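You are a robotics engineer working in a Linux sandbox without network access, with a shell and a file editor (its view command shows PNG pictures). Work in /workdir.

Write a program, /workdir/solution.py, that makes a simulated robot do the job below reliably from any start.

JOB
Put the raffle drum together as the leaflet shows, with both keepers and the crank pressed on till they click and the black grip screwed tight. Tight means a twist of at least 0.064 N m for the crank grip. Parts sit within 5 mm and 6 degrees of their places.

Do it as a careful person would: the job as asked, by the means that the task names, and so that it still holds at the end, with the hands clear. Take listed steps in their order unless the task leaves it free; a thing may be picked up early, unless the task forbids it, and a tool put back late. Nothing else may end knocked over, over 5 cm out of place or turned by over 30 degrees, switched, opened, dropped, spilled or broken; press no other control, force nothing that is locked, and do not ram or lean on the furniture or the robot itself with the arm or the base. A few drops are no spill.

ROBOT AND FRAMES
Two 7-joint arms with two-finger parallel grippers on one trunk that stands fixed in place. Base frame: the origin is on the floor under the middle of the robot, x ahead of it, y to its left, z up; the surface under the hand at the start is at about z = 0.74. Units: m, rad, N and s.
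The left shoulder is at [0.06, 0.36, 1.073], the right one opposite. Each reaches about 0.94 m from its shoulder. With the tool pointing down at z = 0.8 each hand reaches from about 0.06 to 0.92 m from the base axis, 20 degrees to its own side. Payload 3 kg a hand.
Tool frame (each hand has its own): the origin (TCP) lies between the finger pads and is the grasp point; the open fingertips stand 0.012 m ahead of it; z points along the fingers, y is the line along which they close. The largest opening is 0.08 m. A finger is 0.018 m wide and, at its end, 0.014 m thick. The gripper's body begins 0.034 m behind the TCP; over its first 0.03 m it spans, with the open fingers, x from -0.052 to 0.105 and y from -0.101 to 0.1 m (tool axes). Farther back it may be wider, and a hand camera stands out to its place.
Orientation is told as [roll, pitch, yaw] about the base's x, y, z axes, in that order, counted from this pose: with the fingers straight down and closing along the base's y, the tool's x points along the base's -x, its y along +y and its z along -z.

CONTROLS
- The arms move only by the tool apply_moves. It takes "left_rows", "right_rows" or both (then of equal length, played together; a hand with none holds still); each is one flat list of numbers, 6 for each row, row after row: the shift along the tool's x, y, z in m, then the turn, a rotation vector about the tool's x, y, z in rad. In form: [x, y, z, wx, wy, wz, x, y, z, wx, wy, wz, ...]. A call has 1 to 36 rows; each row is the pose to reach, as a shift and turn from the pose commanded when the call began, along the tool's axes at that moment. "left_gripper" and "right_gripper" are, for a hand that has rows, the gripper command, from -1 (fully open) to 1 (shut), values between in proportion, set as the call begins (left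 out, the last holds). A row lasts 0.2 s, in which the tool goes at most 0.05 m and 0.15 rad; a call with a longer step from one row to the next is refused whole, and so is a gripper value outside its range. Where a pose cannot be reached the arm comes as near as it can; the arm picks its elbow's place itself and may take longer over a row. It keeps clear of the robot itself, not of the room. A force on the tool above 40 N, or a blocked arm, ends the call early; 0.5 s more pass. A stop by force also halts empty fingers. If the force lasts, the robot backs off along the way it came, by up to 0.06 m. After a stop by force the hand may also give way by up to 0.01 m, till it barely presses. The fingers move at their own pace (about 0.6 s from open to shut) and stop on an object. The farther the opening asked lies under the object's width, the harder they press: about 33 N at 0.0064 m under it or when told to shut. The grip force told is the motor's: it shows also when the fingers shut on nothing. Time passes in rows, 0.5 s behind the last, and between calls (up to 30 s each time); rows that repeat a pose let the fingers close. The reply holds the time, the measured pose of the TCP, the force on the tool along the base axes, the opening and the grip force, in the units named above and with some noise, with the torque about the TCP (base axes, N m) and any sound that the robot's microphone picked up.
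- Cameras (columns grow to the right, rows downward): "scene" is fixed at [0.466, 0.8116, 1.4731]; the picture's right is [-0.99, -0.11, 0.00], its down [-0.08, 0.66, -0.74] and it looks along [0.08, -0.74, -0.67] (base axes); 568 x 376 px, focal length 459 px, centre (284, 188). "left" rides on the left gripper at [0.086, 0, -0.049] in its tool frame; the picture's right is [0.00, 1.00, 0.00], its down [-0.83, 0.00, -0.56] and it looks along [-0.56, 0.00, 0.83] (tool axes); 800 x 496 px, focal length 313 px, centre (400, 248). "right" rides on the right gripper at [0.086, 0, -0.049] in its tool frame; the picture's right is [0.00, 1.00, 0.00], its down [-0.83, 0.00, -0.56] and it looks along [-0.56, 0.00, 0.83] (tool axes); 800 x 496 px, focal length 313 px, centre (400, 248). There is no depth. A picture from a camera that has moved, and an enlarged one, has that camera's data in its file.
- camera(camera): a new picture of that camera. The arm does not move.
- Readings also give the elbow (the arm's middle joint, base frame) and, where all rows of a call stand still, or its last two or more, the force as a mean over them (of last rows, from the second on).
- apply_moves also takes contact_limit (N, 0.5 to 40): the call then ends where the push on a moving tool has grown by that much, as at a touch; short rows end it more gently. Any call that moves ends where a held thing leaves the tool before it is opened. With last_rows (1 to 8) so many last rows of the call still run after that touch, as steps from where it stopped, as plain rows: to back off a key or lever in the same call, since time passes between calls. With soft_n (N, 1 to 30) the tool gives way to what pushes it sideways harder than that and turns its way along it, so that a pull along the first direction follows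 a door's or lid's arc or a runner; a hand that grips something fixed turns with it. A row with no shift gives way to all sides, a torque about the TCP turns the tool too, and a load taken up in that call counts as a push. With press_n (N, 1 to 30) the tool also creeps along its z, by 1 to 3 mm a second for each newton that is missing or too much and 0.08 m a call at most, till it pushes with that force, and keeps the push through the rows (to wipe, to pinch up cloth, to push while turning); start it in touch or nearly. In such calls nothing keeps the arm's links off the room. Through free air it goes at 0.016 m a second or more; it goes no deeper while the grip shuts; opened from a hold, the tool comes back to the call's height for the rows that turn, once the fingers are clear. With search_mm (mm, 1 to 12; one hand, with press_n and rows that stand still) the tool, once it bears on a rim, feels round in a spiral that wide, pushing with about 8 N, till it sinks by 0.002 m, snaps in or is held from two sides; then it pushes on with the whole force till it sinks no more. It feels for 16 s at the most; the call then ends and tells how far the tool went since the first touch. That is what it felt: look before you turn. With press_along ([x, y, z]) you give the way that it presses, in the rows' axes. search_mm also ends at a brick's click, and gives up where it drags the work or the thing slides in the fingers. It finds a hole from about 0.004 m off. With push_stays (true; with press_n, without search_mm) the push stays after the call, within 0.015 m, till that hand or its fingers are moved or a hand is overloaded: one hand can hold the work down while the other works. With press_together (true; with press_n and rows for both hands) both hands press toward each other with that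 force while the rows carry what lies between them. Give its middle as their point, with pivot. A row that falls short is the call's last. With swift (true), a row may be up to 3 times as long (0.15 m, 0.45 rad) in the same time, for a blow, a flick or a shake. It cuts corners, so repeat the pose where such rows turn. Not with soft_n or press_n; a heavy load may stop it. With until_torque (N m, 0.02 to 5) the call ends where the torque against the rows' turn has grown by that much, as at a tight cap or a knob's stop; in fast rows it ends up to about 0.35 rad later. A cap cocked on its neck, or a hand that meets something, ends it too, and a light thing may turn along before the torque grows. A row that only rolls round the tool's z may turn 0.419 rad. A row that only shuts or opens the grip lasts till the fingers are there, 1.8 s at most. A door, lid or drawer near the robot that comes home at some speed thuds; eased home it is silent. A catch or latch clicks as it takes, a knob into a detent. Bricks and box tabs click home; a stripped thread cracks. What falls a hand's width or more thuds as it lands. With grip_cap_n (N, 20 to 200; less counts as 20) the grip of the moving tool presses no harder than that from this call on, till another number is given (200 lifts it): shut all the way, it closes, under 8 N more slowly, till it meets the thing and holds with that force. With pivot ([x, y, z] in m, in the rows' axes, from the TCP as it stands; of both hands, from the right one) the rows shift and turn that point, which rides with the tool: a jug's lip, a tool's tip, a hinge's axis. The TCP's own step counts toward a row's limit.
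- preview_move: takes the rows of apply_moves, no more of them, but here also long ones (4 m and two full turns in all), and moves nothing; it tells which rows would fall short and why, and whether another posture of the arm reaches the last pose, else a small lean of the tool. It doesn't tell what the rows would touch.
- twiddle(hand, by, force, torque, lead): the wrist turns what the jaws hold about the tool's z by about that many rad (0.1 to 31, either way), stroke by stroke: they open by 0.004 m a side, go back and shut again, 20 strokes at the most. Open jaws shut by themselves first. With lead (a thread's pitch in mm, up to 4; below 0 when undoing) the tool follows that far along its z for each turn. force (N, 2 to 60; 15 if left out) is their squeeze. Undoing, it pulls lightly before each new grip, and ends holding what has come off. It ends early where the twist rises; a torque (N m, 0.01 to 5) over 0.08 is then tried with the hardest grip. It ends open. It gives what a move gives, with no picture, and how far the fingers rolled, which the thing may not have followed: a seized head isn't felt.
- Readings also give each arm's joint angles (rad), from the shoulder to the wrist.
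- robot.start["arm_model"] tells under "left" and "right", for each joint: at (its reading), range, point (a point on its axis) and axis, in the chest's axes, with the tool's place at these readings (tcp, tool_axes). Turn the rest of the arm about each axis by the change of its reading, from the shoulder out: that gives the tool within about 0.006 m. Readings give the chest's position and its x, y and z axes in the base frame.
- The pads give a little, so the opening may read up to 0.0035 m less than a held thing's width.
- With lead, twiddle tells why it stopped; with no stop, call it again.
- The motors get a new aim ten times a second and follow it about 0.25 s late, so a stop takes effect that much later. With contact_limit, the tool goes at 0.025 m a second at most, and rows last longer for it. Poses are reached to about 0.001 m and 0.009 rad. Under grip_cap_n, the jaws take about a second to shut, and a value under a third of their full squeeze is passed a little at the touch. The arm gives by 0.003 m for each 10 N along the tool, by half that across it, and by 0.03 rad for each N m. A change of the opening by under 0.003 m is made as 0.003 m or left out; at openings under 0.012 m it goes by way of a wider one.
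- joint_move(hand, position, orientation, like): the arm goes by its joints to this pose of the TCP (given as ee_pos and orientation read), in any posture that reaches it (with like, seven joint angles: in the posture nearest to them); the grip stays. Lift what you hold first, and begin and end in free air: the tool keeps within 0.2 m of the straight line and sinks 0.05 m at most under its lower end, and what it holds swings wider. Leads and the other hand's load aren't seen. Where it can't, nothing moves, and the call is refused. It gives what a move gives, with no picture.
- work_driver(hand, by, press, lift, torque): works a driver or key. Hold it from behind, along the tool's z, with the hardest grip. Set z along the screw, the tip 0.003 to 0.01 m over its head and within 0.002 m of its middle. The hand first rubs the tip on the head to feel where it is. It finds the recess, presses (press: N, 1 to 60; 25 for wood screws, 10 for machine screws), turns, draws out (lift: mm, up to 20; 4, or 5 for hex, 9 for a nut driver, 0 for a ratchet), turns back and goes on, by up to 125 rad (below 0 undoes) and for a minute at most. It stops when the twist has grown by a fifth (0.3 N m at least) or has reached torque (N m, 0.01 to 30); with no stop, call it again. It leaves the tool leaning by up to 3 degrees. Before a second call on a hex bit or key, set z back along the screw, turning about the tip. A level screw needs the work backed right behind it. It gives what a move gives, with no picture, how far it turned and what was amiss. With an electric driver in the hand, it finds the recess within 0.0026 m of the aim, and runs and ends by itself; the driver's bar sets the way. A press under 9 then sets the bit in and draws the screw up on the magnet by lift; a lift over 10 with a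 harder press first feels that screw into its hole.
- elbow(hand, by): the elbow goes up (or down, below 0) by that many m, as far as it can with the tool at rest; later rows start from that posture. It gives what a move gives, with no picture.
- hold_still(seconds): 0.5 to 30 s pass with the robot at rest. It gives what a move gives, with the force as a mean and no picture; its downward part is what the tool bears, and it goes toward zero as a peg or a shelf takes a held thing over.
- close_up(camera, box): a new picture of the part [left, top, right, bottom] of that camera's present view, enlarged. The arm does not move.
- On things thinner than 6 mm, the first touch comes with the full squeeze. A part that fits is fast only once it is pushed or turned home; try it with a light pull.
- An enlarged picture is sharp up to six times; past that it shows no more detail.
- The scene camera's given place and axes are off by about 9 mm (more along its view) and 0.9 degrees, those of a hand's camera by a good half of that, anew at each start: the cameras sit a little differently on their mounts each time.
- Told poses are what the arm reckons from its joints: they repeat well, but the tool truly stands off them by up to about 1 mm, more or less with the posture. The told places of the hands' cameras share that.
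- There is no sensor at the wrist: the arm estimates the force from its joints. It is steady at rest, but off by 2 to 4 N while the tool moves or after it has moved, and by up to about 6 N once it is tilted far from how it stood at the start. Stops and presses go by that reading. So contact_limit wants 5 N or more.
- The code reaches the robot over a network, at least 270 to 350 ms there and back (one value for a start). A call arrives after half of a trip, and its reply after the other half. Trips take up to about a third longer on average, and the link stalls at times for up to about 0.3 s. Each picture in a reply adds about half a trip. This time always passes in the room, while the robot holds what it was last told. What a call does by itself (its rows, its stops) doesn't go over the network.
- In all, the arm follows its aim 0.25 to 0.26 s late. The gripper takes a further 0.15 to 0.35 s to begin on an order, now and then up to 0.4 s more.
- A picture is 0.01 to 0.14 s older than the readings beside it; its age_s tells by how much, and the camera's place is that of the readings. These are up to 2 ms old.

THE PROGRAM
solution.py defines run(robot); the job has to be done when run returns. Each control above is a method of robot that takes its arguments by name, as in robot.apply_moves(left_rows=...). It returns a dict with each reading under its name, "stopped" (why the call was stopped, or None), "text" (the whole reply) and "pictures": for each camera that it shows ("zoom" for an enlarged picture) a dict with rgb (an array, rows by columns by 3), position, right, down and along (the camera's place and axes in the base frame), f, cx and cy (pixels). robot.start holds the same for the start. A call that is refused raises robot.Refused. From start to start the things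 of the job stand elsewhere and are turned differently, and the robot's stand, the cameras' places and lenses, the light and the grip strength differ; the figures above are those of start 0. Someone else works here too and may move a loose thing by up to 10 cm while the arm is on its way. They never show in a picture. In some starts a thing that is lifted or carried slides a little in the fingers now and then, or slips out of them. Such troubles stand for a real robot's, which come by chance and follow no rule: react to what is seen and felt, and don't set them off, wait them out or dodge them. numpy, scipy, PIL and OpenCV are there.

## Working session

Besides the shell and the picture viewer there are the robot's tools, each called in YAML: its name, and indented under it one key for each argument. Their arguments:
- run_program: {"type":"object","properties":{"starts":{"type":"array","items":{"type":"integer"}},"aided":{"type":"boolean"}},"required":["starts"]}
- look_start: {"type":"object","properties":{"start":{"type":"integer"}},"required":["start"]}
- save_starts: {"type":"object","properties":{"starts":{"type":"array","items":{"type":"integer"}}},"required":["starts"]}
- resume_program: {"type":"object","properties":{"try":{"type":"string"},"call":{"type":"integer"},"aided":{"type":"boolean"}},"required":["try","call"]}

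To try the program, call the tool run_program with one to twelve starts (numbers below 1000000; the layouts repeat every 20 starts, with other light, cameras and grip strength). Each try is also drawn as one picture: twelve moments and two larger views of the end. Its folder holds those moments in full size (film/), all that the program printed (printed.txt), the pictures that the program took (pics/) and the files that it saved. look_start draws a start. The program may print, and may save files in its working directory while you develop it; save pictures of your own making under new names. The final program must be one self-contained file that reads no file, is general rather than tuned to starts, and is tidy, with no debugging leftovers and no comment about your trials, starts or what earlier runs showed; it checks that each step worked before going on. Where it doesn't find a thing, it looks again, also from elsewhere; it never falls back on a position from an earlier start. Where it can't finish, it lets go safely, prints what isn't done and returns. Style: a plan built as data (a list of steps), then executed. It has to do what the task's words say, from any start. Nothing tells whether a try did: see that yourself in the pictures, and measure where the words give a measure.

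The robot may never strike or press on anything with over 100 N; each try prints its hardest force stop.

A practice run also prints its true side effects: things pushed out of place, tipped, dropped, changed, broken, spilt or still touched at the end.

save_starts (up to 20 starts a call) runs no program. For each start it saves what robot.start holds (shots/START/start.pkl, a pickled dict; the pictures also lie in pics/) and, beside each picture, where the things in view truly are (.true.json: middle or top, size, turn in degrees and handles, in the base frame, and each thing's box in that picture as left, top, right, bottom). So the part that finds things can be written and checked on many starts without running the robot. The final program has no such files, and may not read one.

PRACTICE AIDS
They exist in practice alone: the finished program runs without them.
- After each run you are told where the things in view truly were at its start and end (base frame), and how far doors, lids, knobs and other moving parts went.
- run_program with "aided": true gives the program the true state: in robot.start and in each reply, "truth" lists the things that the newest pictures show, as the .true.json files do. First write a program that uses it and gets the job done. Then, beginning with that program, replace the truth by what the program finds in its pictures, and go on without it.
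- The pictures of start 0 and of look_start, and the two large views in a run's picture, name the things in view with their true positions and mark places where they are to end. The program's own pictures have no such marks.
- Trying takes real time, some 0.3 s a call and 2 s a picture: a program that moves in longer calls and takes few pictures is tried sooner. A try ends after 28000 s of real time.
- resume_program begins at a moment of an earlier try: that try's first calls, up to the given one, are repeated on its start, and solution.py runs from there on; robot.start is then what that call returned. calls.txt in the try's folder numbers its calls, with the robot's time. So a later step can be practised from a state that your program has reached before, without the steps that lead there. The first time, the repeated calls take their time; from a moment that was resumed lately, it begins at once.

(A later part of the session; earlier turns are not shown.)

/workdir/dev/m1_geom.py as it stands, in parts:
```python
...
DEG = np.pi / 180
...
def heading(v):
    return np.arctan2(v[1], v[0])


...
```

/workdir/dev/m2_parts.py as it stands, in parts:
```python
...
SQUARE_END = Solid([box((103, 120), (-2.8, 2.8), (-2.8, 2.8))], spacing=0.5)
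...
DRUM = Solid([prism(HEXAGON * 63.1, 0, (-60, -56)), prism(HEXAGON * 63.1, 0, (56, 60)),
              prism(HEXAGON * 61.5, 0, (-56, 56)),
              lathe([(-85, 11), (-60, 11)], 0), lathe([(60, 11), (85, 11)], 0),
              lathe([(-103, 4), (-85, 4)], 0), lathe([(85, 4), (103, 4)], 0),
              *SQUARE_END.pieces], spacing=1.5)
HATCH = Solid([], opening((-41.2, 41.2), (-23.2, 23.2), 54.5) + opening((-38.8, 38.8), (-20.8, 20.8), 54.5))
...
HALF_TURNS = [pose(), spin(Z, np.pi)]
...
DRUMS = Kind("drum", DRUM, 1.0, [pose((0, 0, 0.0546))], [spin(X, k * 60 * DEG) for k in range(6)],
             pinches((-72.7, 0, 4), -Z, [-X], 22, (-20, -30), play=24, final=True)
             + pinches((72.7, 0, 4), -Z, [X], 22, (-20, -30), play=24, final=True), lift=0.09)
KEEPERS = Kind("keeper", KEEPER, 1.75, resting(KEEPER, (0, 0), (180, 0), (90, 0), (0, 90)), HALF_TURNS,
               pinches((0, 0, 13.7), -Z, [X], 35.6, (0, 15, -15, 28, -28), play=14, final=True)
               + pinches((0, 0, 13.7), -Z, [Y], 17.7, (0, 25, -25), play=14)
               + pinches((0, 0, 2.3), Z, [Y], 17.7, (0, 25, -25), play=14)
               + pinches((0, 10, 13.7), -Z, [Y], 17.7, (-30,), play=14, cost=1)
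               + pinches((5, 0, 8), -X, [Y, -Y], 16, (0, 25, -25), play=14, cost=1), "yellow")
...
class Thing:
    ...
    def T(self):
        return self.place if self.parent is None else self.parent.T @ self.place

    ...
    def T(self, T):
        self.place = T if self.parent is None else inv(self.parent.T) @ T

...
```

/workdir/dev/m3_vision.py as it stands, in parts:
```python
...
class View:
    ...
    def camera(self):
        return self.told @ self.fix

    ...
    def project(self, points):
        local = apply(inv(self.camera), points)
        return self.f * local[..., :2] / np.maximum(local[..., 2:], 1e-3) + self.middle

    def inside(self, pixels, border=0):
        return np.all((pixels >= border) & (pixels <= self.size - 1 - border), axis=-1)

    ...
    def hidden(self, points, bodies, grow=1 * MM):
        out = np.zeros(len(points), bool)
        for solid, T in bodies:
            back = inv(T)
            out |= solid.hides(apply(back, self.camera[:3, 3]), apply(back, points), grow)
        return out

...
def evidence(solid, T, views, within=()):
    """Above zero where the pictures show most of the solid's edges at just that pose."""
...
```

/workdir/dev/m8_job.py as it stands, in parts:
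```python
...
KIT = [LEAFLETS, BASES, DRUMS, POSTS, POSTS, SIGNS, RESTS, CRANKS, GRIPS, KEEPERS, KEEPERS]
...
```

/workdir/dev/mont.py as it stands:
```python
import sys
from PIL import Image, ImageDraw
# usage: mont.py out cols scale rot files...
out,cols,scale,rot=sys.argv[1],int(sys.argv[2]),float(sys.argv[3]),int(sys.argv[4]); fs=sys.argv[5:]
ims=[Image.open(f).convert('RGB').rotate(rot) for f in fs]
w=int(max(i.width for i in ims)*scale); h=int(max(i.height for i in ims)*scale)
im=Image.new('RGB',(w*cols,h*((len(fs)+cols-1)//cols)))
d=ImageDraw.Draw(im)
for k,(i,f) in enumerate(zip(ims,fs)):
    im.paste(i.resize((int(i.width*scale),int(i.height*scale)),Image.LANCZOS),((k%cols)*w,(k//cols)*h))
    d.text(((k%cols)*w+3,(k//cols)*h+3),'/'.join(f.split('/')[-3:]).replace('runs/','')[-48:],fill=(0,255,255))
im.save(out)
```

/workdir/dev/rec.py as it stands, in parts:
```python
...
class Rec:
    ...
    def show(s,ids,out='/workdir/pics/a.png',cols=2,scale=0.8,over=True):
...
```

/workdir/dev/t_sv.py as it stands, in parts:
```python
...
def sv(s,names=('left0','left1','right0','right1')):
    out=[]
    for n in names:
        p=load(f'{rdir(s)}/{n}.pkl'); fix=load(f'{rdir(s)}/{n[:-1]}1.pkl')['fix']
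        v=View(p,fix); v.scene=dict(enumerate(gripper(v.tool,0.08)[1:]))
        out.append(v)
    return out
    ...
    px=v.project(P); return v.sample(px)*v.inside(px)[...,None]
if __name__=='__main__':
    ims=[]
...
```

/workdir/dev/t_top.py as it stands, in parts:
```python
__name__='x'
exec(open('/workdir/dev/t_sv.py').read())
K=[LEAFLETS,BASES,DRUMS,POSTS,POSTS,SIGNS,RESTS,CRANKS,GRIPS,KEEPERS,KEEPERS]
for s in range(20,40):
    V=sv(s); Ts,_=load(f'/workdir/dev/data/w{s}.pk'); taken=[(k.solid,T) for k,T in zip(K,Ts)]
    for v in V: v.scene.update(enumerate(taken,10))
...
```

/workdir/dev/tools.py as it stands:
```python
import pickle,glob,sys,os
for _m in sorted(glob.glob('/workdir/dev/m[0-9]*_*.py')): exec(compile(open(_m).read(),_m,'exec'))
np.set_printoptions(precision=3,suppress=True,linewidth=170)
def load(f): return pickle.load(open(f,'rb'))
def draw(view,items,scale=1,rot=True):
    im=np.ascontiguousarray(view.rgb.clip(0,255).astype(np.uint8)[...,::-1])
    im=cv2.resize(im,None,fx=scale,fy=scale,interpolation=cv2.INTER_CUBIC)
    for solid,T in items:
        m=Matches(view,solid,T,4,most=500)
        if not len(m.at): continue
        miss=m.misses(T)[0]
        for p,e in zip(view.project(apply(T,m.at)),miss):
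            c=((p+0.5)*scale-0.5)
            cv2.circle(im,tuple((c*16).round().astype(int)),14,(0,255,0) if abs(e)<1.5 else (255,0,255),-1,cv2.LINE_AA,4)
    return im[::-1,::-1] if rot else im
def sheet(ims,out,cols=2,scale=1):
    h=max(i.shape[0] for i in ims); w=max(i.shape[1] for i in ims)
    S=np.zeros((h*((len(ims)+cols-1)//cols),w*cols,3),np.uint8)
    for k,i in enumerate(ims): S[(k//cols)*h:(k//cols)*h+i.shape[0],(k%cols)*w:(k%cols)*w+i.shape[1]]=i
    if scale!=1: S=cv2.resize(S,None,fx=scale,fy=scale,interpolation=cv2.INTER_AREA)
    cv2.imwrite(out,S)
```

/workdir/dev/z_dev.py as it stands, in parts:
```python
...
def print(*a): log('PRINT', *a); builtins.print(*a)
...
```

```bash
cd /workdir && for s in 1 4; do grep -E "TRUTH|heard|stopped" runs/025_start$s/log.txt | cut -c1-150; done
```

```text
  35.8  TRUTH grasp 72.7 4 -20 True 0.0015066052663214452
  74.2  TRUTH cap 200 (90, [0.546, 0.296, 0.819]) 31.3 [ 0.    0.38 -0.08] [ 0.9 -0.8 -3.6]
  78.8  TRUTH shaken (90, [0.547, 0.296, 0.82]) 30.4 [-0.12  0.43 -0.01] [ 1.3  0.8 -3.2]
  93.9  TRUTH cap 27 (90, [0.547, 0.296, 0.821]) 24.7 [-0.08  0.4  -0.17] [ 1.   1.3 -2.6]
 108.8  TRUTH cap 23 (90, [0.547, 0.296, 0.82]) 18.4 [-0.07  0.44 -0.13] [ 0.3  0.9 -4.1]
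 123.5  TRUTH cap 20 (90, [0.547, 0.297, 0.82]) 18.4 [-0.15  0.26 -0.03] [ 0.   0.6 -3.1]
 132.0  TRUTH grasp 72.7 4 -30 True 0.0009057713659400765
 151.5  TRUTH cap 200 (90, [0.549, 0.296, 0.82]) 31.2 [-0.2   0.5  -0.24] [ 0.5  0.6 -3.5]
 154.8  TRUTH shaken (90, [0.55, 0.296, 0.82]) 30.8 [-0.17  0.55 -0.11] [ 1.2  1.2 -3.1]
 168.5  TRUTH cap 27 (90, [0.55, 0.296, 0.819]) 24.3 [0.03 0.49 0.  ] [ 0.7  0.6 -3.2]
 182.0  TRUTH cap 23 (101, [0.549, 0.296, 0.804]) 19.0 [-0.2   0.25 -0.2 ] [ 0.2  0.6 -1.9]
 195.3  TRUTH cap 20 (101, [0.548, 0.296, 0.804]) 17.7 [-0.15  0.43 -0.01] [ 1.4 -0.4 -1.3]
 202.6  TRUTH grasp 72.7 1 -20 True 0.0015066052663215077
 215.5  . l touch [-0.4 -0.7 -1.4 | 0.0 0.0 0.1] F [0.3, -0.3, 0.7] w45.8 stopped in row 14 (left hand): the force on the tool changed by as muc  
 223.2  TRUTH cap 200 (90, [0.551, 0.297, 0.818]) 30.8 [-0.08  0.27 -0.17] [ 1.1  1.  -3.4]
 227.7  TRUTH shaken (90, [0.551, 0.298, 0.818]) 31.2 [ 0.05  0.49 -0.14] [ 0.  -0.2 -2.6]
 240.9  TRUTH cap 27 (93, [0.551, 0.298, 0.814]) 24.9 [-0.12  0.24 -0.08] [ 0.2  0.5 -3.1]
 254.8  TRUTH cap 23 (100, [0.552, 0.296, 0.804]) 18.5 [-0.17  0.26 -0.15] [ 0.2  1.1 -3.1]
 268.7  TRUTH cap 20 (101, [0.553, 0.297, 0.804]) 18.1 [ 0.13  0.28 -0.03] [ 0.   0.3 -2.5]
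 277.0  TRUTH grasp 72.7 1 -30 True 0.0009057713659400418
 297.3  TRUTH cap 200 (90, [0.556, 0.297, 0.82]) 30.4 [-0.03  0.51  0.05] [ 0.5  0.8 -2.3]
 301.2  TRUTH shaken (90, [0.556, 0.297, 0.82]) 30.9 [-0.1   0.47 -0.04] [ 0.4  0.2 -2.4]
 314.2  TRUTH cap 27 (90, [0.556, 0.297, 0.82]) 24.6 [-0.1   0.4  -0.01] [ 0.8  0.  -1.8]
 327.5  TRUTH cap 23 (92, [0.556, 0.297, 0.817]) 18.4 [-0.03  0.44  0.03] [ 0.8  0.4 -3.5]
 340.6  TRUTH cap 20 (92, [0.555, 0.298, 0.817]) 17.6 [-0.03  0.18 -0.32] [ 0.   0.7 -3.2]
 347.6  TRUTH grasp 73 1 -40 True 0.000963299134436893
  31.7  TRUTH grasp 72.7 4 -20 True 0.001506605266321355
  60.8  TRUTH cap 200 (90, [0.732, 0.305, 0.819]) 35.4 [-0.45  0.07 -0.13] [-2.8  1.3 -2.9]
  64.0  . l line [-8.2 0.3 -22.3 | 0.2 -0.4 0.1] F [-2.4, 2.6, 1.1] w0.0 stopped in row 10 (left hand): the held thing left the tool; the comma  
```

```bash
cd /workdir
ls runs/025_start4/film; python3 dev/mont.py pics/a.png 2 1 0 runs/025_start4/film/1[01]*.png
```

```text
00_0s.png
01_6s.png
02_13s.png
03_20s.png
04_25s.png
05_30s.png
06_30s.png
07_43s.png
08_49s.png
09_56s.png
10_61s.png
11_64s.png
```

View /workdir/pics/a.png

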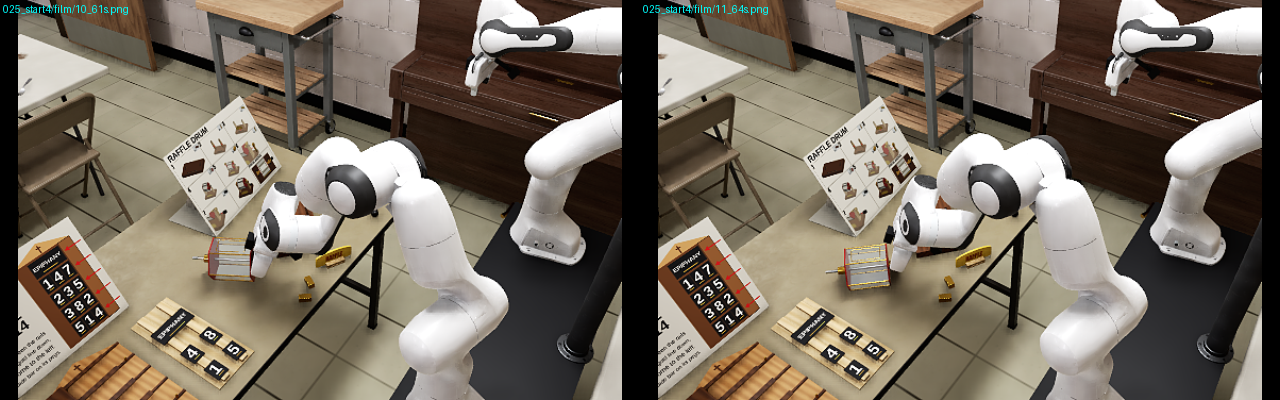

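```bash
cd /workdir && cut -c1-150 runs/024_start3/log.txt | awk '/MOUNT crank/{f=1} f' | sed 's/stopped in row \([0-9]*\).*/stop\1/; s/  */ /g' | head -62
```

```text
 505.3 MOUNT crank
 505.3 BRING crank crank
 505.3 PICK crank right g[0] c1.2 at[0.49, -0.18, 0.74]
 512.4 TAKE crank right g[0] c1.2 at[0.49, -0.18, 0.74]
 513.8 . r jaws [0.0 0.4 -0.1 | 0.0 0.0 -0.1] F [1.8, 0.7, -2.3] w33.5 
 519.2 sight crank [50] 0.73/1.00 [-0.1 1.8 -0.0 | 0.0 -0.0 1.2] 
 521.0 . r line [-0.2 0.1 -0.1 | 0.1 0.1 0.2] F [1.7, 0.0, -1.5] w33.5 
 524.9 . r touch [-0.1 -0.5 -0.4 | 0.1 0.1 0.2] F [0.7, -1.8, 0.3] w33.5 
 524.9 sight crank [50, 51] 0.62/1.00 [-0.1 0.0 0.1 | 0.0 -0.0 -0.2] 
 526.6 . r touch [0.0 -0.3 -0.4 | 0.1 0.1 -0.1] F [0.6, -1.8, 0.2] w33.5 
 528.2 . r jaws [0.0 -0.3 -0.5 | 0.1 0.1 -0.0] F [0.5, -1.6, 0.1] w18.9 
 530.1 . r line [-0.4 0.3 -0.0 | 0.1 0.1 -0.1] F [1.5, 0.1, -2.7] w18.9 
 530.1 SEAT crank right g[0] c0.7 at[0.522, -0.053, 0.866]
 542.3 STEADY left
 542.3 TAKE drum left g[] c1.2 at[0.553, 0.045, 0.866]
 544.0 . l jaws [0.0 0.0 0.4 | 0.1 -0.1 -0.1] F [0.4, -0.6, -2.3] w46.6 
 548.5 sight base [52] 1.00/0.04 [-0.0 -0.4 -0.0 | 0.0 -0.0 -0.6] 
 548.5 sight drum [52] 0.83/0.77 [-0.5 0.2 -0.6 | 0.9 -0.1 0.4] seat[-1.0 -0.0 -0.3 | 3.1 0.1 0.2]
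 550.6 . l line [0.6 0.6 0.3 | -0.2 -0.0 -0.2] F [-1.4, -4.4, 0.9] w46.6 
 554.5 . l touch [0.4 0.4 0.3 | -0.2 -0.0 -0.2] F [0.0, 0.3, 0.7] w46.6 
 554.5 sight base [52, 53] 1.00/0.05 [-0.0 0.3 -0.0 | 0.0 -0.0 0.5] 
 554.5 sight drum [52, 53] 0.76/0.77 [0.1 -0.0 0.3 | -0.0 0.2 -0.5] seat[-0.9 -0.1 0.0 | 3.1 0.4 -0.3]
 556.9 . l touch [0.4 -0.0 0.4 | -0.2 -0.0 -0.2] F [0.0, 0.3, 0.7] w46.6 
 558.9 . l jaws [0.6 0.1 0.3 | -0.2 -0.0 -0.2] F [-0.1, 0.0, 0.7] w21.4 
 558.9 load crank 54 0.75 0.75 [-1.2 -0.2 -0.0 | 0.0 0.2 -0.1] vs grasp [-1.2 -0.2 0.5 | 0.0 0.2 -0.1] 
 558.9 sight base [54] 0.98/0.20 [-0.3 -0.5 -0.0 | -0.0 0.0 0.1] 
 558.9 sight drum [54] 0.89/0.26 [0.1 -0.1 0.1 | -0.2 -0.4 0.7] seat[-0.8 -0.1 0.1 | 2.9 -0.1 0.4]
 558.9 height 67.3
 561.0 . r line [0.4 0.0 -0.5 | 0.2 0.1 -0.2] F [0.6, -2.2, 3.0] w18.9 
 563.7 . r touch [-0.3 0.3 0.2 | 0.2 0.1 -0.1] F [-0.4, -1.7, 2.2] w18.9 
 563.7 load crank 55 0.67 0.83 [1.6 0.1 -1.2 | -0.3 -0.0 -0.3] vs grasp [0.4 -0.1 -0.7 | -0.2 0.2 -0.4] SLID
 563.7 sight base [54, 55] 0.98/0.21 [0.3 0.0 0.0 | -0.0 0.0 -0.1] 
 563.7 sight drum [54, 55] 0.85/0.26 [-0.2 -0.1 0.0 | -0.1 0.0 0.1] seat[-1.0 -0.3 0.1 | 2.8 -0.0 0.5]
 563.7 height 25.9
 567.1 . r line [-0.1 0.1 -0.1 | -0.3 -0.0 0.2] F [0.3, -2.5, 2.9] w18.9 
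 568.6 . r touch [-0.1 0.1 0.1 | -0.3 -0.0 0.2] F [-0.4, -2.7, 2.0] w18.9 
 569.7 . r line [0.1 0.2 -0.1 | -0.2 -0.0 0.2] F [-0.3, -2.6, 2.1] w18.9 
 571.6 . r touch [-0.0 0.1 -18.7 | -0.2 -0.0 0.2] F [-0.5, -2.6, 2.5] w18.9 stop5
 571.6 height 16.7
 572.7 . r line [-0.1 0.4 -0.0 | 0.3 -0.0 0.2] F [-1.2, -2.3, 2.0] w18.9 
 573.8 . r line [-0.5 -0.2 0.3 | 0.4 -0.0 0.2] F [0.2, -2.9, 2.8] w18.9 
 576.2 . r touch [-1.1 -0.2 -16.1 | 0.4 -0.0 0.2] F [-0.4, -3.1, 2.5] w18.9 stop8
 576.2 height 14.1
 577.3 . r line [1.3 -0.3 -0.2 | -0.2 0.0 -0.6] F [0.4, -1.1, 2.6] w18.9 
 578.4 . r line [0.4 -0.1 0.4 | -0.2 0.0 -0.5] F [0.1, -1.4, 2.7] w18.9 
 581.0 . r touch [0.7 -0.1 -14.7 | -0.2 0.0 -0.5] F [1.2, -3.8, 3.1] w18.9 stop9
 581.0 height 12.7
 582.1 . r line [0.9 -0.0 -0.1 | -0.2 -0.0 0.2] F [0.7, -2.1, 3.9] w18.9 
 583.1 . r line [0.4 -0.2 0.4 | -0.2 -0.0 0.2] F [0.3, -2.8, 4.0] w18.9 
 586.0 . r touch [-0.3 -0.2 -12.9 | -0.2 -0.1 0.2] F [0.1, -3.4, 0.4] w18.9 stop10
 586.0 height 10.9
 587.1 . r line [0.3 -0.0 -0.1 | 0.2 0.3 -0.1] F [1.1, -2.9, 4.0] w18.9 
 588.2 . r line [0.1 0.4 0.1 | 0.1 0.2 -0.1] F [0.6, -1.9, 3.7] w18.9 
 590.8 . r touch [-0.2 0.1 -13.5 | 0.1 0.2 -0.1] F [0.1, -4.3, 2.8] w18.9 stop9
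 590.8 height 11.5
 592.0 . r line [0.1 -0.3 0.3 | -0.0 -0.1 0.2] F [1.1, -2.3, 1.5] w18.9 
 593.1 . r line [0.8 -0.4 0.0 | 0.1 -0.2 0.2] F [0.4, -1.1, 1.9] w18.9 
 595.8 . r touch [0.5 -0.4 -13.1 | 0.1 -0.2 0.3] F [-0.8, -3.8, 4.0] w18.9 stop9
 595.8 height 11.1
 596.9 . r line [-0.1 0.2 -0.0 | 0.1 0.3 -0.1] F [1.5, -2.3, 2.9] w18.9 
 598.0 . r line [-0.3 -0.6 0.4 | 0.1 0.2 -0.1] F [-1.0, -1.9, 3.4] w18.9 
 600.8 . r touch [-0.4 -0.1 -13.1 | 0.1 0.2 -0.1] F [0.0, -4.2, 3.9] w18.9 stop10
```

```bash
cd /workdir && export OMP_NUM_THREADS=1 OPENBLAS_NUM_THREADS=1; awk '$1>631 && $1<700' runs/024_start3/log.txt | grep -E "sight (base|drum)|load" | cut -c1-150; python3 dev/rec.py 024_start3 51 54 55 61
```

```text
 660.8   sight base [56, 57] 0.99/0.54 [-0.0 -0.3 0.0 | -0.0 0.0 -0.0] 
 675.2       sight base [58] 1.00/0.07 [-0.0 0.6 -0.0 | 0.0 -0.0 -0.2] 
 675.2       sight drum [58] 0.88/0.78 [-0.1 0.9 -0.3 | 0.5 0.8 -0.3] seat[-1.1 0.6 -0.1 | 3.3 0.8 0.2]
 681.2       sight base [58, 59] 1.00/0.07 [-0.0 0.0 -0.0 | 0.0 -0.0 0.0] 
 681.2       sight drum [58, 59] 0.81/0.78 [0.2 -0.2 0.3 | 0.0 -0.7 -0.4] seat[-0.9 0.4 0.1 | 3.3 0.1 -0.2]
 685.6     load crank 60 0.81 0.81 [0.1 -0.1 0.0 | -0.0 0.4 0.4] vs grasp [0.5 -0.2 -0.7 | -0.2 0.6 -0.0] 
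 685.6     sight base [60] 0.99/0.18 [-0.6 -0.5 0.0 | -0.0 -0.0 0.2] 
 685.6     sight drum [60] 0.81/0.28 [-0.0 -0.1 0.0 | -0.1 -0.2 0.5] seat[-1.0 0.3 0.1 | 3.2 -0.1 0.3]
 690.4     load crank 61 0.84 0.84 [-0.0 0.1 -0.0 | -0.2 -0.2 -0.3] vs grasp [0.5 -0.1 -0.7 | -0.4 0.4 -0.3] 
 690.4     sight base [60, 61] 0.96/0.18 [0.4 0.1 0.0 | -0.0 -0.0 -0.0] 
 690.4     sight drum [60, 61] 0.84/0.28 [-0.1 -0.1 -0.0 | -0.2 0.1 0.1] seat[-1.0 0.2 0.1 | 3.0 0.0 0.4]
```

View /workdir/pics/a.png

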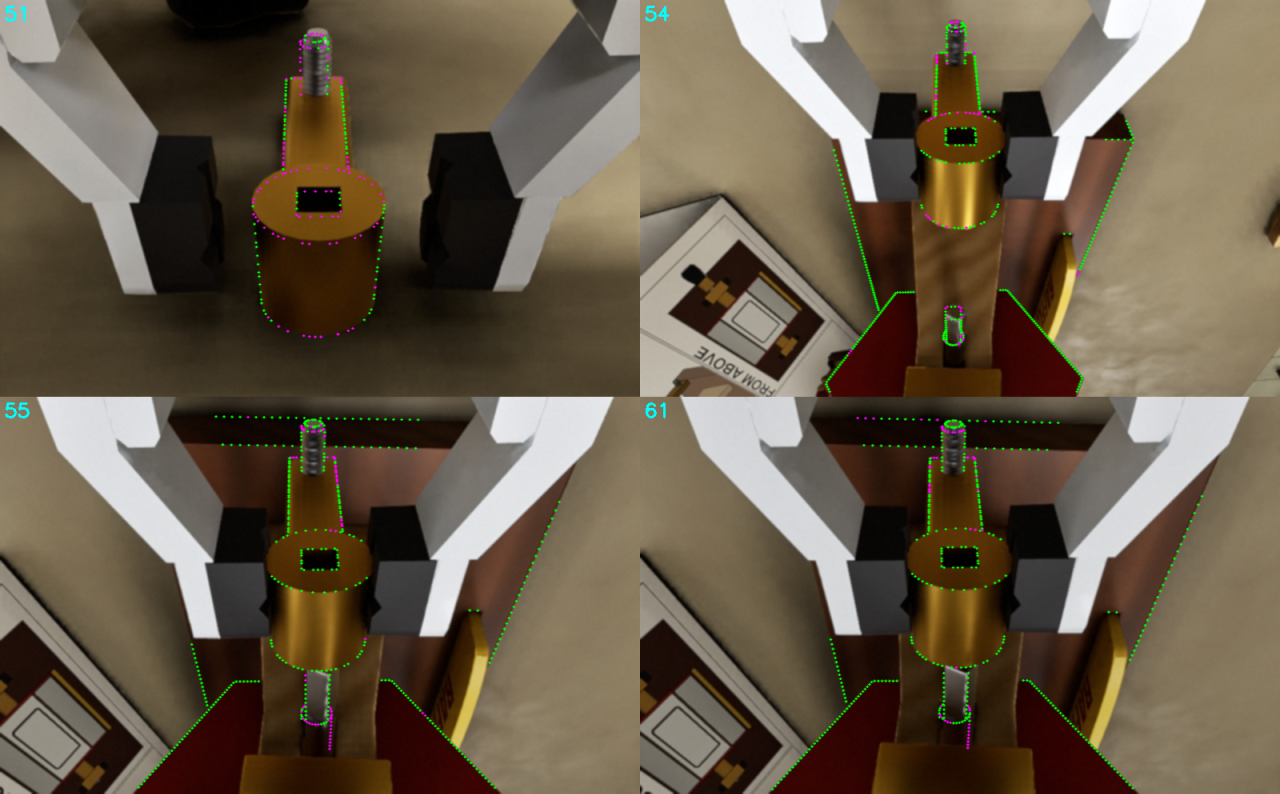

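```bash
cd /workdir && export OMP_NUM_THREADS=1 OPENBLAS_NUM_THREADS=1; awk '$1>255 && $1<400' runs/024_start3/log.txt | grep -E "drum" | cut -c1-150; cat > /tmp/a.py <<'E'
exec(open('/workdir/dev/t_sv.py').read().split("if __name__")[0])
ims=[]
for s in range(20,40):
    V=sv(s); Ts,top=load(f'/workdir/dev/data/w{s}.pk'); T=Ts[2]
    ev=[evidence(SQUARE_END,T@h,V,[(DRUM,T@h)]) for h in HALF_TURNS]
    eh=[evidence(HATCH,T@t,V) for t in DRUMS.twins]
    print(s,'yaw %.0f'%(heading(T[:3,0])/DEG),np.round(ev),np.round(eh))
    v=max(V,key=lambda v:(v.camera[2,3]-T[2,3])/np.linalg.norm(v.camera[:3,3]-T[:3,3])**2*(not v.hidden(T[None,:3,3],v.screens)[0])*v.inside(v.project(T[:3,3]),40))
    c=v.project(T[:3,3]); im=cv2.getRectSubPix(v.rgb.clip(0,255).astype(np.uint8)[...,::-1].copy(),(170,230),tuple(map(float,c)))[::-1,::-1].copy()
    cv2.putText(im,str(s-20),(5,20),0,0.7,(255,255,0),2); ims.append(im)
sheet(ims,'/workdir/pics/a.png',7,1.25)
E
python3 /tmp/a.py
```

```text
 258.9     TAKE drum left g[0] c1.6 at[0.493, 0.296, 0.795]
 270.0      sight drum [25] 0.82/0.91 [1.7 -2.9 0.2 | -0.0 0.0 -0.0] 
 270.0  PRINT Setback while trying to lay the drum in the forks: the drum lies the other way round.
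 304.4   sight drum [26, 27, 28, 29] 0.75/1.00 [1.1 0.8 -0.0 | 0.0 -0.0 -0.2] 
 304.4  MOUNT drum
 304.4   BRING drum drum
 304.4    PICK drum left g[0] c0.4 at[0.493, 0.292, 0.795]
 304.4     TAKE drum left g[0] c0.4 at[0.493, 0.292, 0.795]
 313.4      sight drum [30] 0.68/0.92 [-0.0 -1.0 0.0 | -0.0 -0.0 -0.0] 
 313.4  PRINT Setback while trying to lay the drum in the forks: the drum lies the other way round.
 344.5   sight drum [31, 32, 33, 34] 0.77/1.00 [-0.1 -1.0 -0.0 | -0.0 0.0 -0.0] 
 344.5  MOUNT drum
 344.5   BRING drum drum
 344.5    PICK drum left g[2] c0.4 at[0.493, 0.292, 0.795]
 344.5     TAKE drum left g[2] c0.4 at[0.493, 0.292, 0.795]
 353.3      sight drum [35] 0.74/0.92 [-0.1 1.2 0.1 | 0.0 0.0 0.0] 
 358.9      sight drum [35, 36] 0.70/0.93 [0.1 -0.1 0.1 | 0.0 -0.0 -0.1] 
 365.3    SEAT drum left g[2] c1.2 at[0.552, 0.046, 0.866]
 371.1     load drum 37 0.74 0.74 [-0.0 0.1 -0.0 | -0.0 0.6 -0.1] vs grasp [0.0 0.1 0.6 | -0.0 0.5 -0.1] 
 377.1     load drum 38 0.67 0.96 [0.3 0.0 -1.1 | -0.0 0.6 0.1] vs grasp [0.3 0.2 -0.5 | -0.1 1.2 0.1] SLID
 393.1     sight drum [39] 0.80/0.77 [-0.5 -0.2 0.3 | 2.1 0.2 -0.2] seat[-0.5 -0.2 0.3 | 2.1 0.2 -0.2]
20 yaw 9 [  29. -110.] [ 506. -640. -181.    0.    0.    7.]
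21 yaw -4 [  65. -113.] [ 483. -659.  -78.    0.    0.  -25.]
22 yaw -3 [  46. -134.] [ 468. -500.  -19.    0.    0. -170.]
23 yaw -6 [ -33. -163.] [ 530. -766. -130.    0.    0.    8.]
24 yaw 30 [61. 14.] [ 734. -131.    0.    0.    0.  -68.]
25 yaw 23 [ 65. -29.] [ 782. -115.    0.    0.    0.  -68.]
26 yaw 0 [ 85. -78.] [ 811. -127.   47.    0.    0.  -88.]
27 yaw 19 [  90. -128.] [ 432. -538. -108.    0.    0.   20.]
28 yaw 4 [ 65. -85.] [ 628. -335.   49.    0.    0. -167.]
29 yaw -1 [111. -65.] [ 474. -627. -184.    0.    0.  -13.]
30 yaw 7 [100. -68.] [703. -83.   0.   0.   0.  66.]
31 yaw 7 [ 22. -86.] [ 700. -315.   63.    0.    0. -176.]
32 yaw -7 [   2. -110.] [717. -32.   0.   0.   0.  45.]
33 yaw 6 [ 63. -77.] [ 676. -371.   54.    0.    0.  -76.]
34 yaw -13 [  97. -135.] [ 438. -747. -122.    0.    0.   11.]
35 yaw -12 [116. -75.] [ 752. -610. -142.    0.    0.  100.]
36 yaw -1 [  13. -110.] [842. -91. -54.   0.   0. -94.]
37 yaw -0 [ 95. -97.] [ 586. -647.  -77.    0.    0.    0.]
38 yaw 11 [  50. -164.] [ 561. -496. -170.    0.    0.   91.]
39 yaw 1 [ 33. -56.] [ 532. -661.  -26.    0.    0. -127.]
```

View /workdir/pics/a.png

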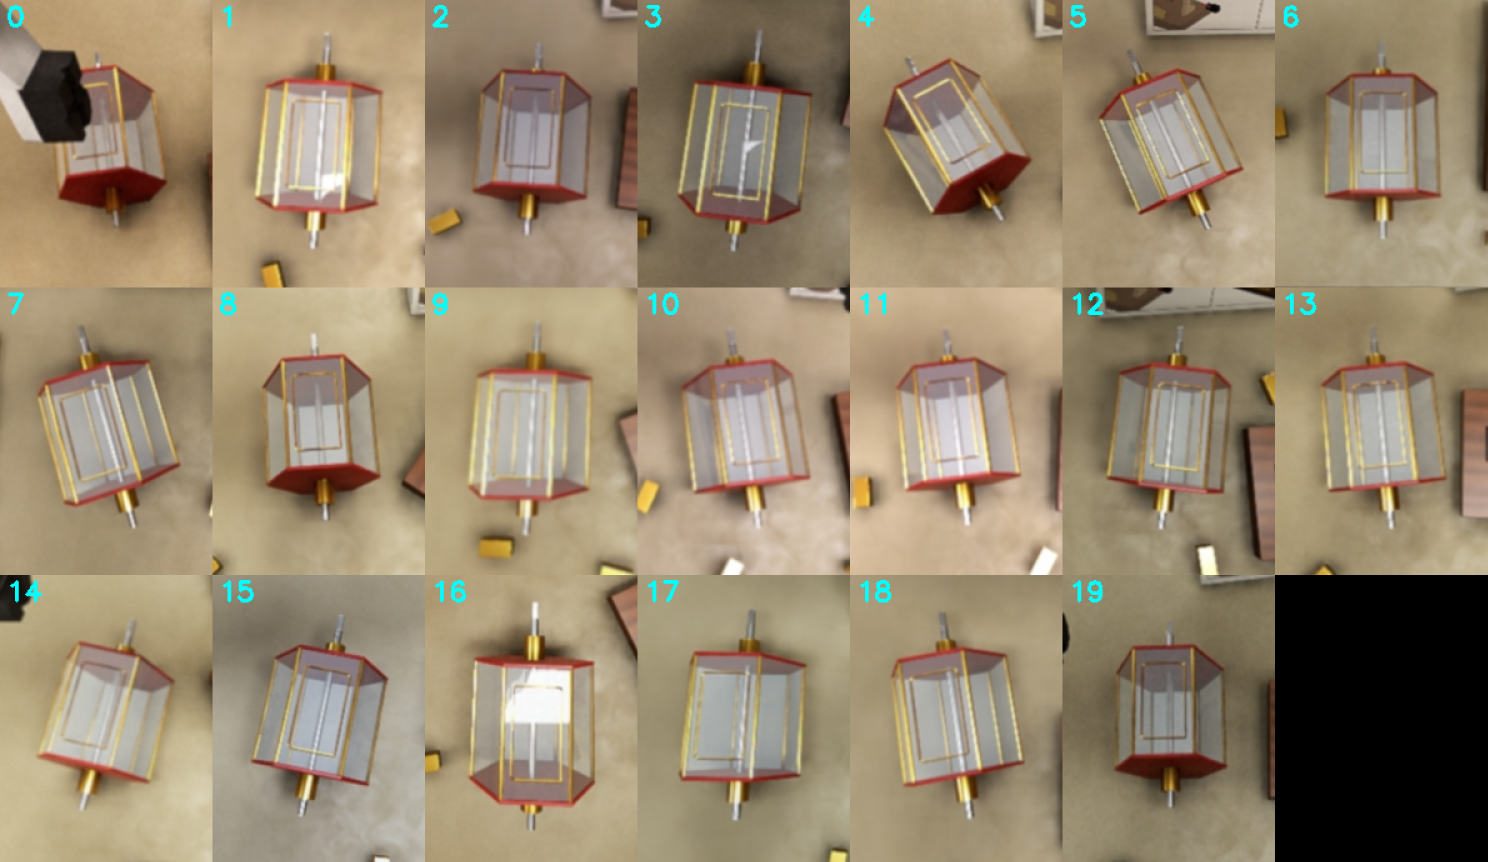

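```bash
cd /workdir && export OMP_NUM_THREADS=1 OPENBLAS_NUM_THREADS=1; grep -E "load (keeper|crank|grip)" runs/024_start{0,1,3,6}/log.txt | sed 's/runs.024_start//; s/log.txt://; s/  */ /g' | cut -c1-150;  cat > /tmp/a.py <<'E'
exec(open('/workdir/dev/rec.py').read())
ims=[]
for s in (0,1,3,6):
    R=Rec(f'024_start{s}')
    ids=[r[2][0] for r in R.rec if r[0]=='load' and KIT[r[1]] is KEEPERS]
    for im in R.show([ids[0],ids[3]],out=None): ims.append(im[:,200:600])
sheet(ims,'/workdir/pics/a.png',4,1)
E
python3 /tmp/a.py
```

```text
0/ 317.7 load keeper 34 0.64 0.96 [-1.5 0.1 2.1 | 0.0 -1.6 0.4] vs grasp [-1.8 0.1 2.2 | 0.0 -1.6 0.4] SLID
0/ 322.8 load keeper 35 0.96 0.96 [-0.0 0.1 -0.0 | -0.1 -0.2 -0.0] vs grasp [-1.8 0.2 2.1 | -0.0 -1.8 0.3] 
0/ 368.4 load keeper 39 0.96 0.96 [-0.8 -0.2 0.0 | 0.0 -0.2 0.0] vs grasp [-0.5 -0.2 -0.3 | 0.0 -0.2 0.0] 
0/ 372.7 load keeper 40 1.00 1.00 [0.2 -0.0 -0.0 | 0.0 -0.1 -0.2] vs grasp [-0.4 -0.2 -0.3 | 0.1 -0.3 -0.2] 
0/ 441.3 load crank 46 0.62 0.73 [0.2 -0.0 -1.2 | -0.1 0.1 0.3] vs grasp [0.0 -0.0 -1.5 | -0.1 0.1 0.3] SLID
0/ 446.9 load crank 47 0.85 0.85 [0.0 -0.0 -0.0 | -0.0 -0.0 0.6] vs grasp [0.0 -0.1 -1.5 | -0.1 0.0 0.9] 
0/ 542.1 load grip 53 1.00 1.00 [-1.3 0.0 -0.0 | -0.0 -0.1 -0.1] vs grasp [-1.6 0.0 0.3 | -0.0 -0.1 -0.1] 
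0/ 587.6 load grip 58 0.80 0.80 [-0.1 0.0 0.0 | 0.0 -0.0 0.0] vs grasp [-0.0 -0.1 0.2 | -0.1 -0.0 -0.1] 
0/ 641.1 load grip 63 0.79 0.79 [-0.0 0.0 0.0 | -0.0 -0.0 0.0] vs grasp [-0.1 -0.1 0.2 | -0.1 -0.0 -0.1] 
0/ 646.8 load grip 64 0.86 0.86 [-0.0 0.0 0.0 | -0.0 0.0 0.0] vs grasp [-0.1 -0.1 0.2 | -0.1 0.0 -0.1] 
1/ 325.3 load keeper 32 0.77 0.77 [-0.0 0.0 0.0 | -0.2 0.4 0.2] vs grasp [0.3 0.0 -0.6 | -0.2 0.4 0.2] 
1/ 329.8 load keeper 33 1.00 1.00 [-0.0 0.0 0.0 | 0.2 0.8 -0.4] vs grasp [0.3 0.1 -0.6 | 0.0 1.2 -0.3] 
1/ 389.1 load keeper 37 0.99 0.99 [-0.9 0.1 0.0 | -0.1 0.1 0.2] vs grasp [-0.9 0.1 -0.4 | -0.1 0.1 0.2] 
1/ 393.8 load keeper 38 0.99 0.99 [-0.1 -0.3 0.0 | 0.0 0.1 0.0] vs grasp [-1.0 -0.2 -0.4 | -0.0 0.2 0.2] 
1/ 444.7 load crank 42 0.50 0.63 [1.1 -0.0 -0.5 | 0.1 -0.1 -0.0] vs grasp [0.5 -0.0 -0.7 | 0.1 -0.1 -0.0] SLID
1/ 503.4 load crank 47 0.63 0.72 [0.3 -0.1 -1.1 | 0.1 0.0 0.6] vs grasp [0.8 -0.1 -1.6 | 0.1 0.0 0.6] SLID
1/ 509.1 load crank 48 0.79 0.79 [0.0 0.0 -0.0 | -0.1 -0.1 -0.8] vs grasp [0.9 -0.0 -1.6 | 0.0 -0.1 -0.2] 
1/ 631.7 load grip 57 0.66 0.97 [-0.0 0.0 0.4 | -0.0 -3.4 0.0] vs grasp [0.1 0.0 0.3 | -0.0 -3.4 0.0] SLID
1/ 712.2 load grip 62 0.61 1.00 [-0.6 0.1 0.5 | 0.0 -2.8 0.6] vs grasp [-0.9 0.1 0.0 | 0.0 -2.8 0.6] SLID
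1/ 736.4 load grip 65 0.91 0.91 [0.5 0.3 0.0 | -0.0 0.0 -0.1] vs grasp [-1.1 0.0 0.1 | 0.1 -2.6 0.6] 
1/ 748.1 load grip 66 0.95 0.95 [-0.4 0.0 -0.0 | -0.0 0.0 0.0] vs grasp [-1.5 0.1 0.4 | 0.4 -2.6 0.6] 
3/ 428.9 load keeper 42 0.66 0.98 [-1.8 -0.2 0.5 | -0.0 1.5 0.4] vs grasp [-1.5 -0.2 0.2 | -0.0 1.5 0.4] SLID
3/ 434.3 load keeper 43 0.97 0.97 [-0.0 -0.1 -0.0 | -0.0 -0.2 -0.0] vs grasp [-1.5 -0.3 0.2 | -0.1 1.3 0.4] 
3/ 476.7 load keeper 47 0.92 0.92 [-1.2 -0.2 -0.0 | 0.0 0.1 0.0] vs grasp [-1.6 -0.2 0.1 | 0.0 0.1 0.0] 
3/ 481.2 load keeper 48 0.91 0.91 [0.0 -0.1 -0.0 | 0.0 -0.0 -0.0] vs grasp [-1.6 -0.2 0.1 | 0.1 0.0 0.0] 
3/ 558.9 load crank 54 0.75 0.75 [-1.2 -0.2 -0.0 | 0.0 0.2 -0.1] vs grasp [-1.2 -0.2 0.5 | 0.0 0.2 -0.1] 
3/ 563.7 load crank 55 0.67 0.83 [1.6 0.1 -1.2 | -0.3 -0.0 -0.3] vs grasp [0.4 -0.1 -0.7 | -0.2 0.2 -0.4] SLID
3/ 685.6 load crank 60 0.81 0.81 [0.1 -0.1 0.0 | -0.0 0.4 0.4] vs grasp [0.5 -0.2 -0.7 | -0.2 0.6 -0.0] 
3/ 690.4 load crank 61 0.84 0.84 [-0.0 0.1 -0.0 | -0.2 -0.2 -0.3] vs grasp [0.5 -0.1 -0.7 | -0.4 0.4 -0.3] 
3/ 812.0 load crank 66 0.79 0.79 [0.0 -0.1 0.0 | -0.0 0.4 0.4] vs grasp [0.5 -0.2 -0.7 | -0.5 0.8 0.1] 
3/ 816.8 load crank 67 0.83 0.83 [0.0 0.1 -0.0 | -0.1 -0.2 -0.4] vs grasp [0.6 -0.1 -0.7 | -0.6 0.6 -0.3] 
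3/ 902.3 load crank 68 0.79 0.79 [-0.1 0.0 0.0 | -0.0 0.2 0.2] vs grasp [0.5 -0.1 -0.7 | -0.6 0.8 -0.1] 
6/ 411.0 load keeper 42 0.60 0.99 [-0.8 0.2 3.1 | -0.1 -2.4 -0.4] vs grasp [-0.9 0.2 2.9 | -0.1 -2.4 -0.4] SLID
6/ 416.0 load keeper 43 1.00 1.00 [0.0 -0.2 0.0 | 0.0 0.2 0.1] vs grasp [-0.9 -0.0 2.9 | -0.0 -2.2 -0.3] 
6/ 475.8 load keeper 47 0.62 0.95 [-1.8 -0.1 3.2 | -0.0 2.6 0.0] vs grasp [-2.1 -0.1 3.3 | -0.0 2.6 0.0] SLID
6/ 480.9 load keeper 48 0.95 0.95 [0.0 -0.1 0.0 | -0.0 -0.1 -0.0] vs grasp [-2.1 -0.2 3.3 | -0.1 2.5 0.0] 
6/ 657.6 load crank 64 0.67 0.72 [0.3 -0.1 -0.9 | 0.1 0.3 -0.4] vs grasp [0.8 -0.1 -1.6 | 0.1 0.3 -0.4] SLID
6/ 664.0 load crank 65 0.71 0.71 [0.1 0.0 -0.0 | -0.1 -0.0 -0.3] vs grasp [0.9 -0.0 -1.6 | -0.0 0.2 -0.7] 
6/ 762.6 load grip 71 1.00 1.00 [-1.1 -0.1 -0.8 | -0.1 -1.9 -0.8] vs grasp [-1.1 -0.1 -0.8 | -0.1 -1.9 -0.8] SLID
6/ 803.3 load grip 74 0.58 1.00 [-0.1 0.1 -0.2 | -0.0 -3.3 -0.6] vs grasp [-0.5 0.1 -0.4 | -0.0 -3.3 -0.6] SLID
6/ 853.9 load grip 79 0.65 0.95 [-1.8 -0.1 1.3 | -0.0 -0.8 -0.1] vs grasp [-2.3 -0.1 2.0 | -0.0 -0.8 -0.1] SLID
6/ 859.5 load grip 80 0.88 0.88 [-0.1 -0.0 0.0 | -0.0 -0.0 0.0] vs grasp [-2.3 -0.1 2.0 | -0.0 -0.8 -0.0] 
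```

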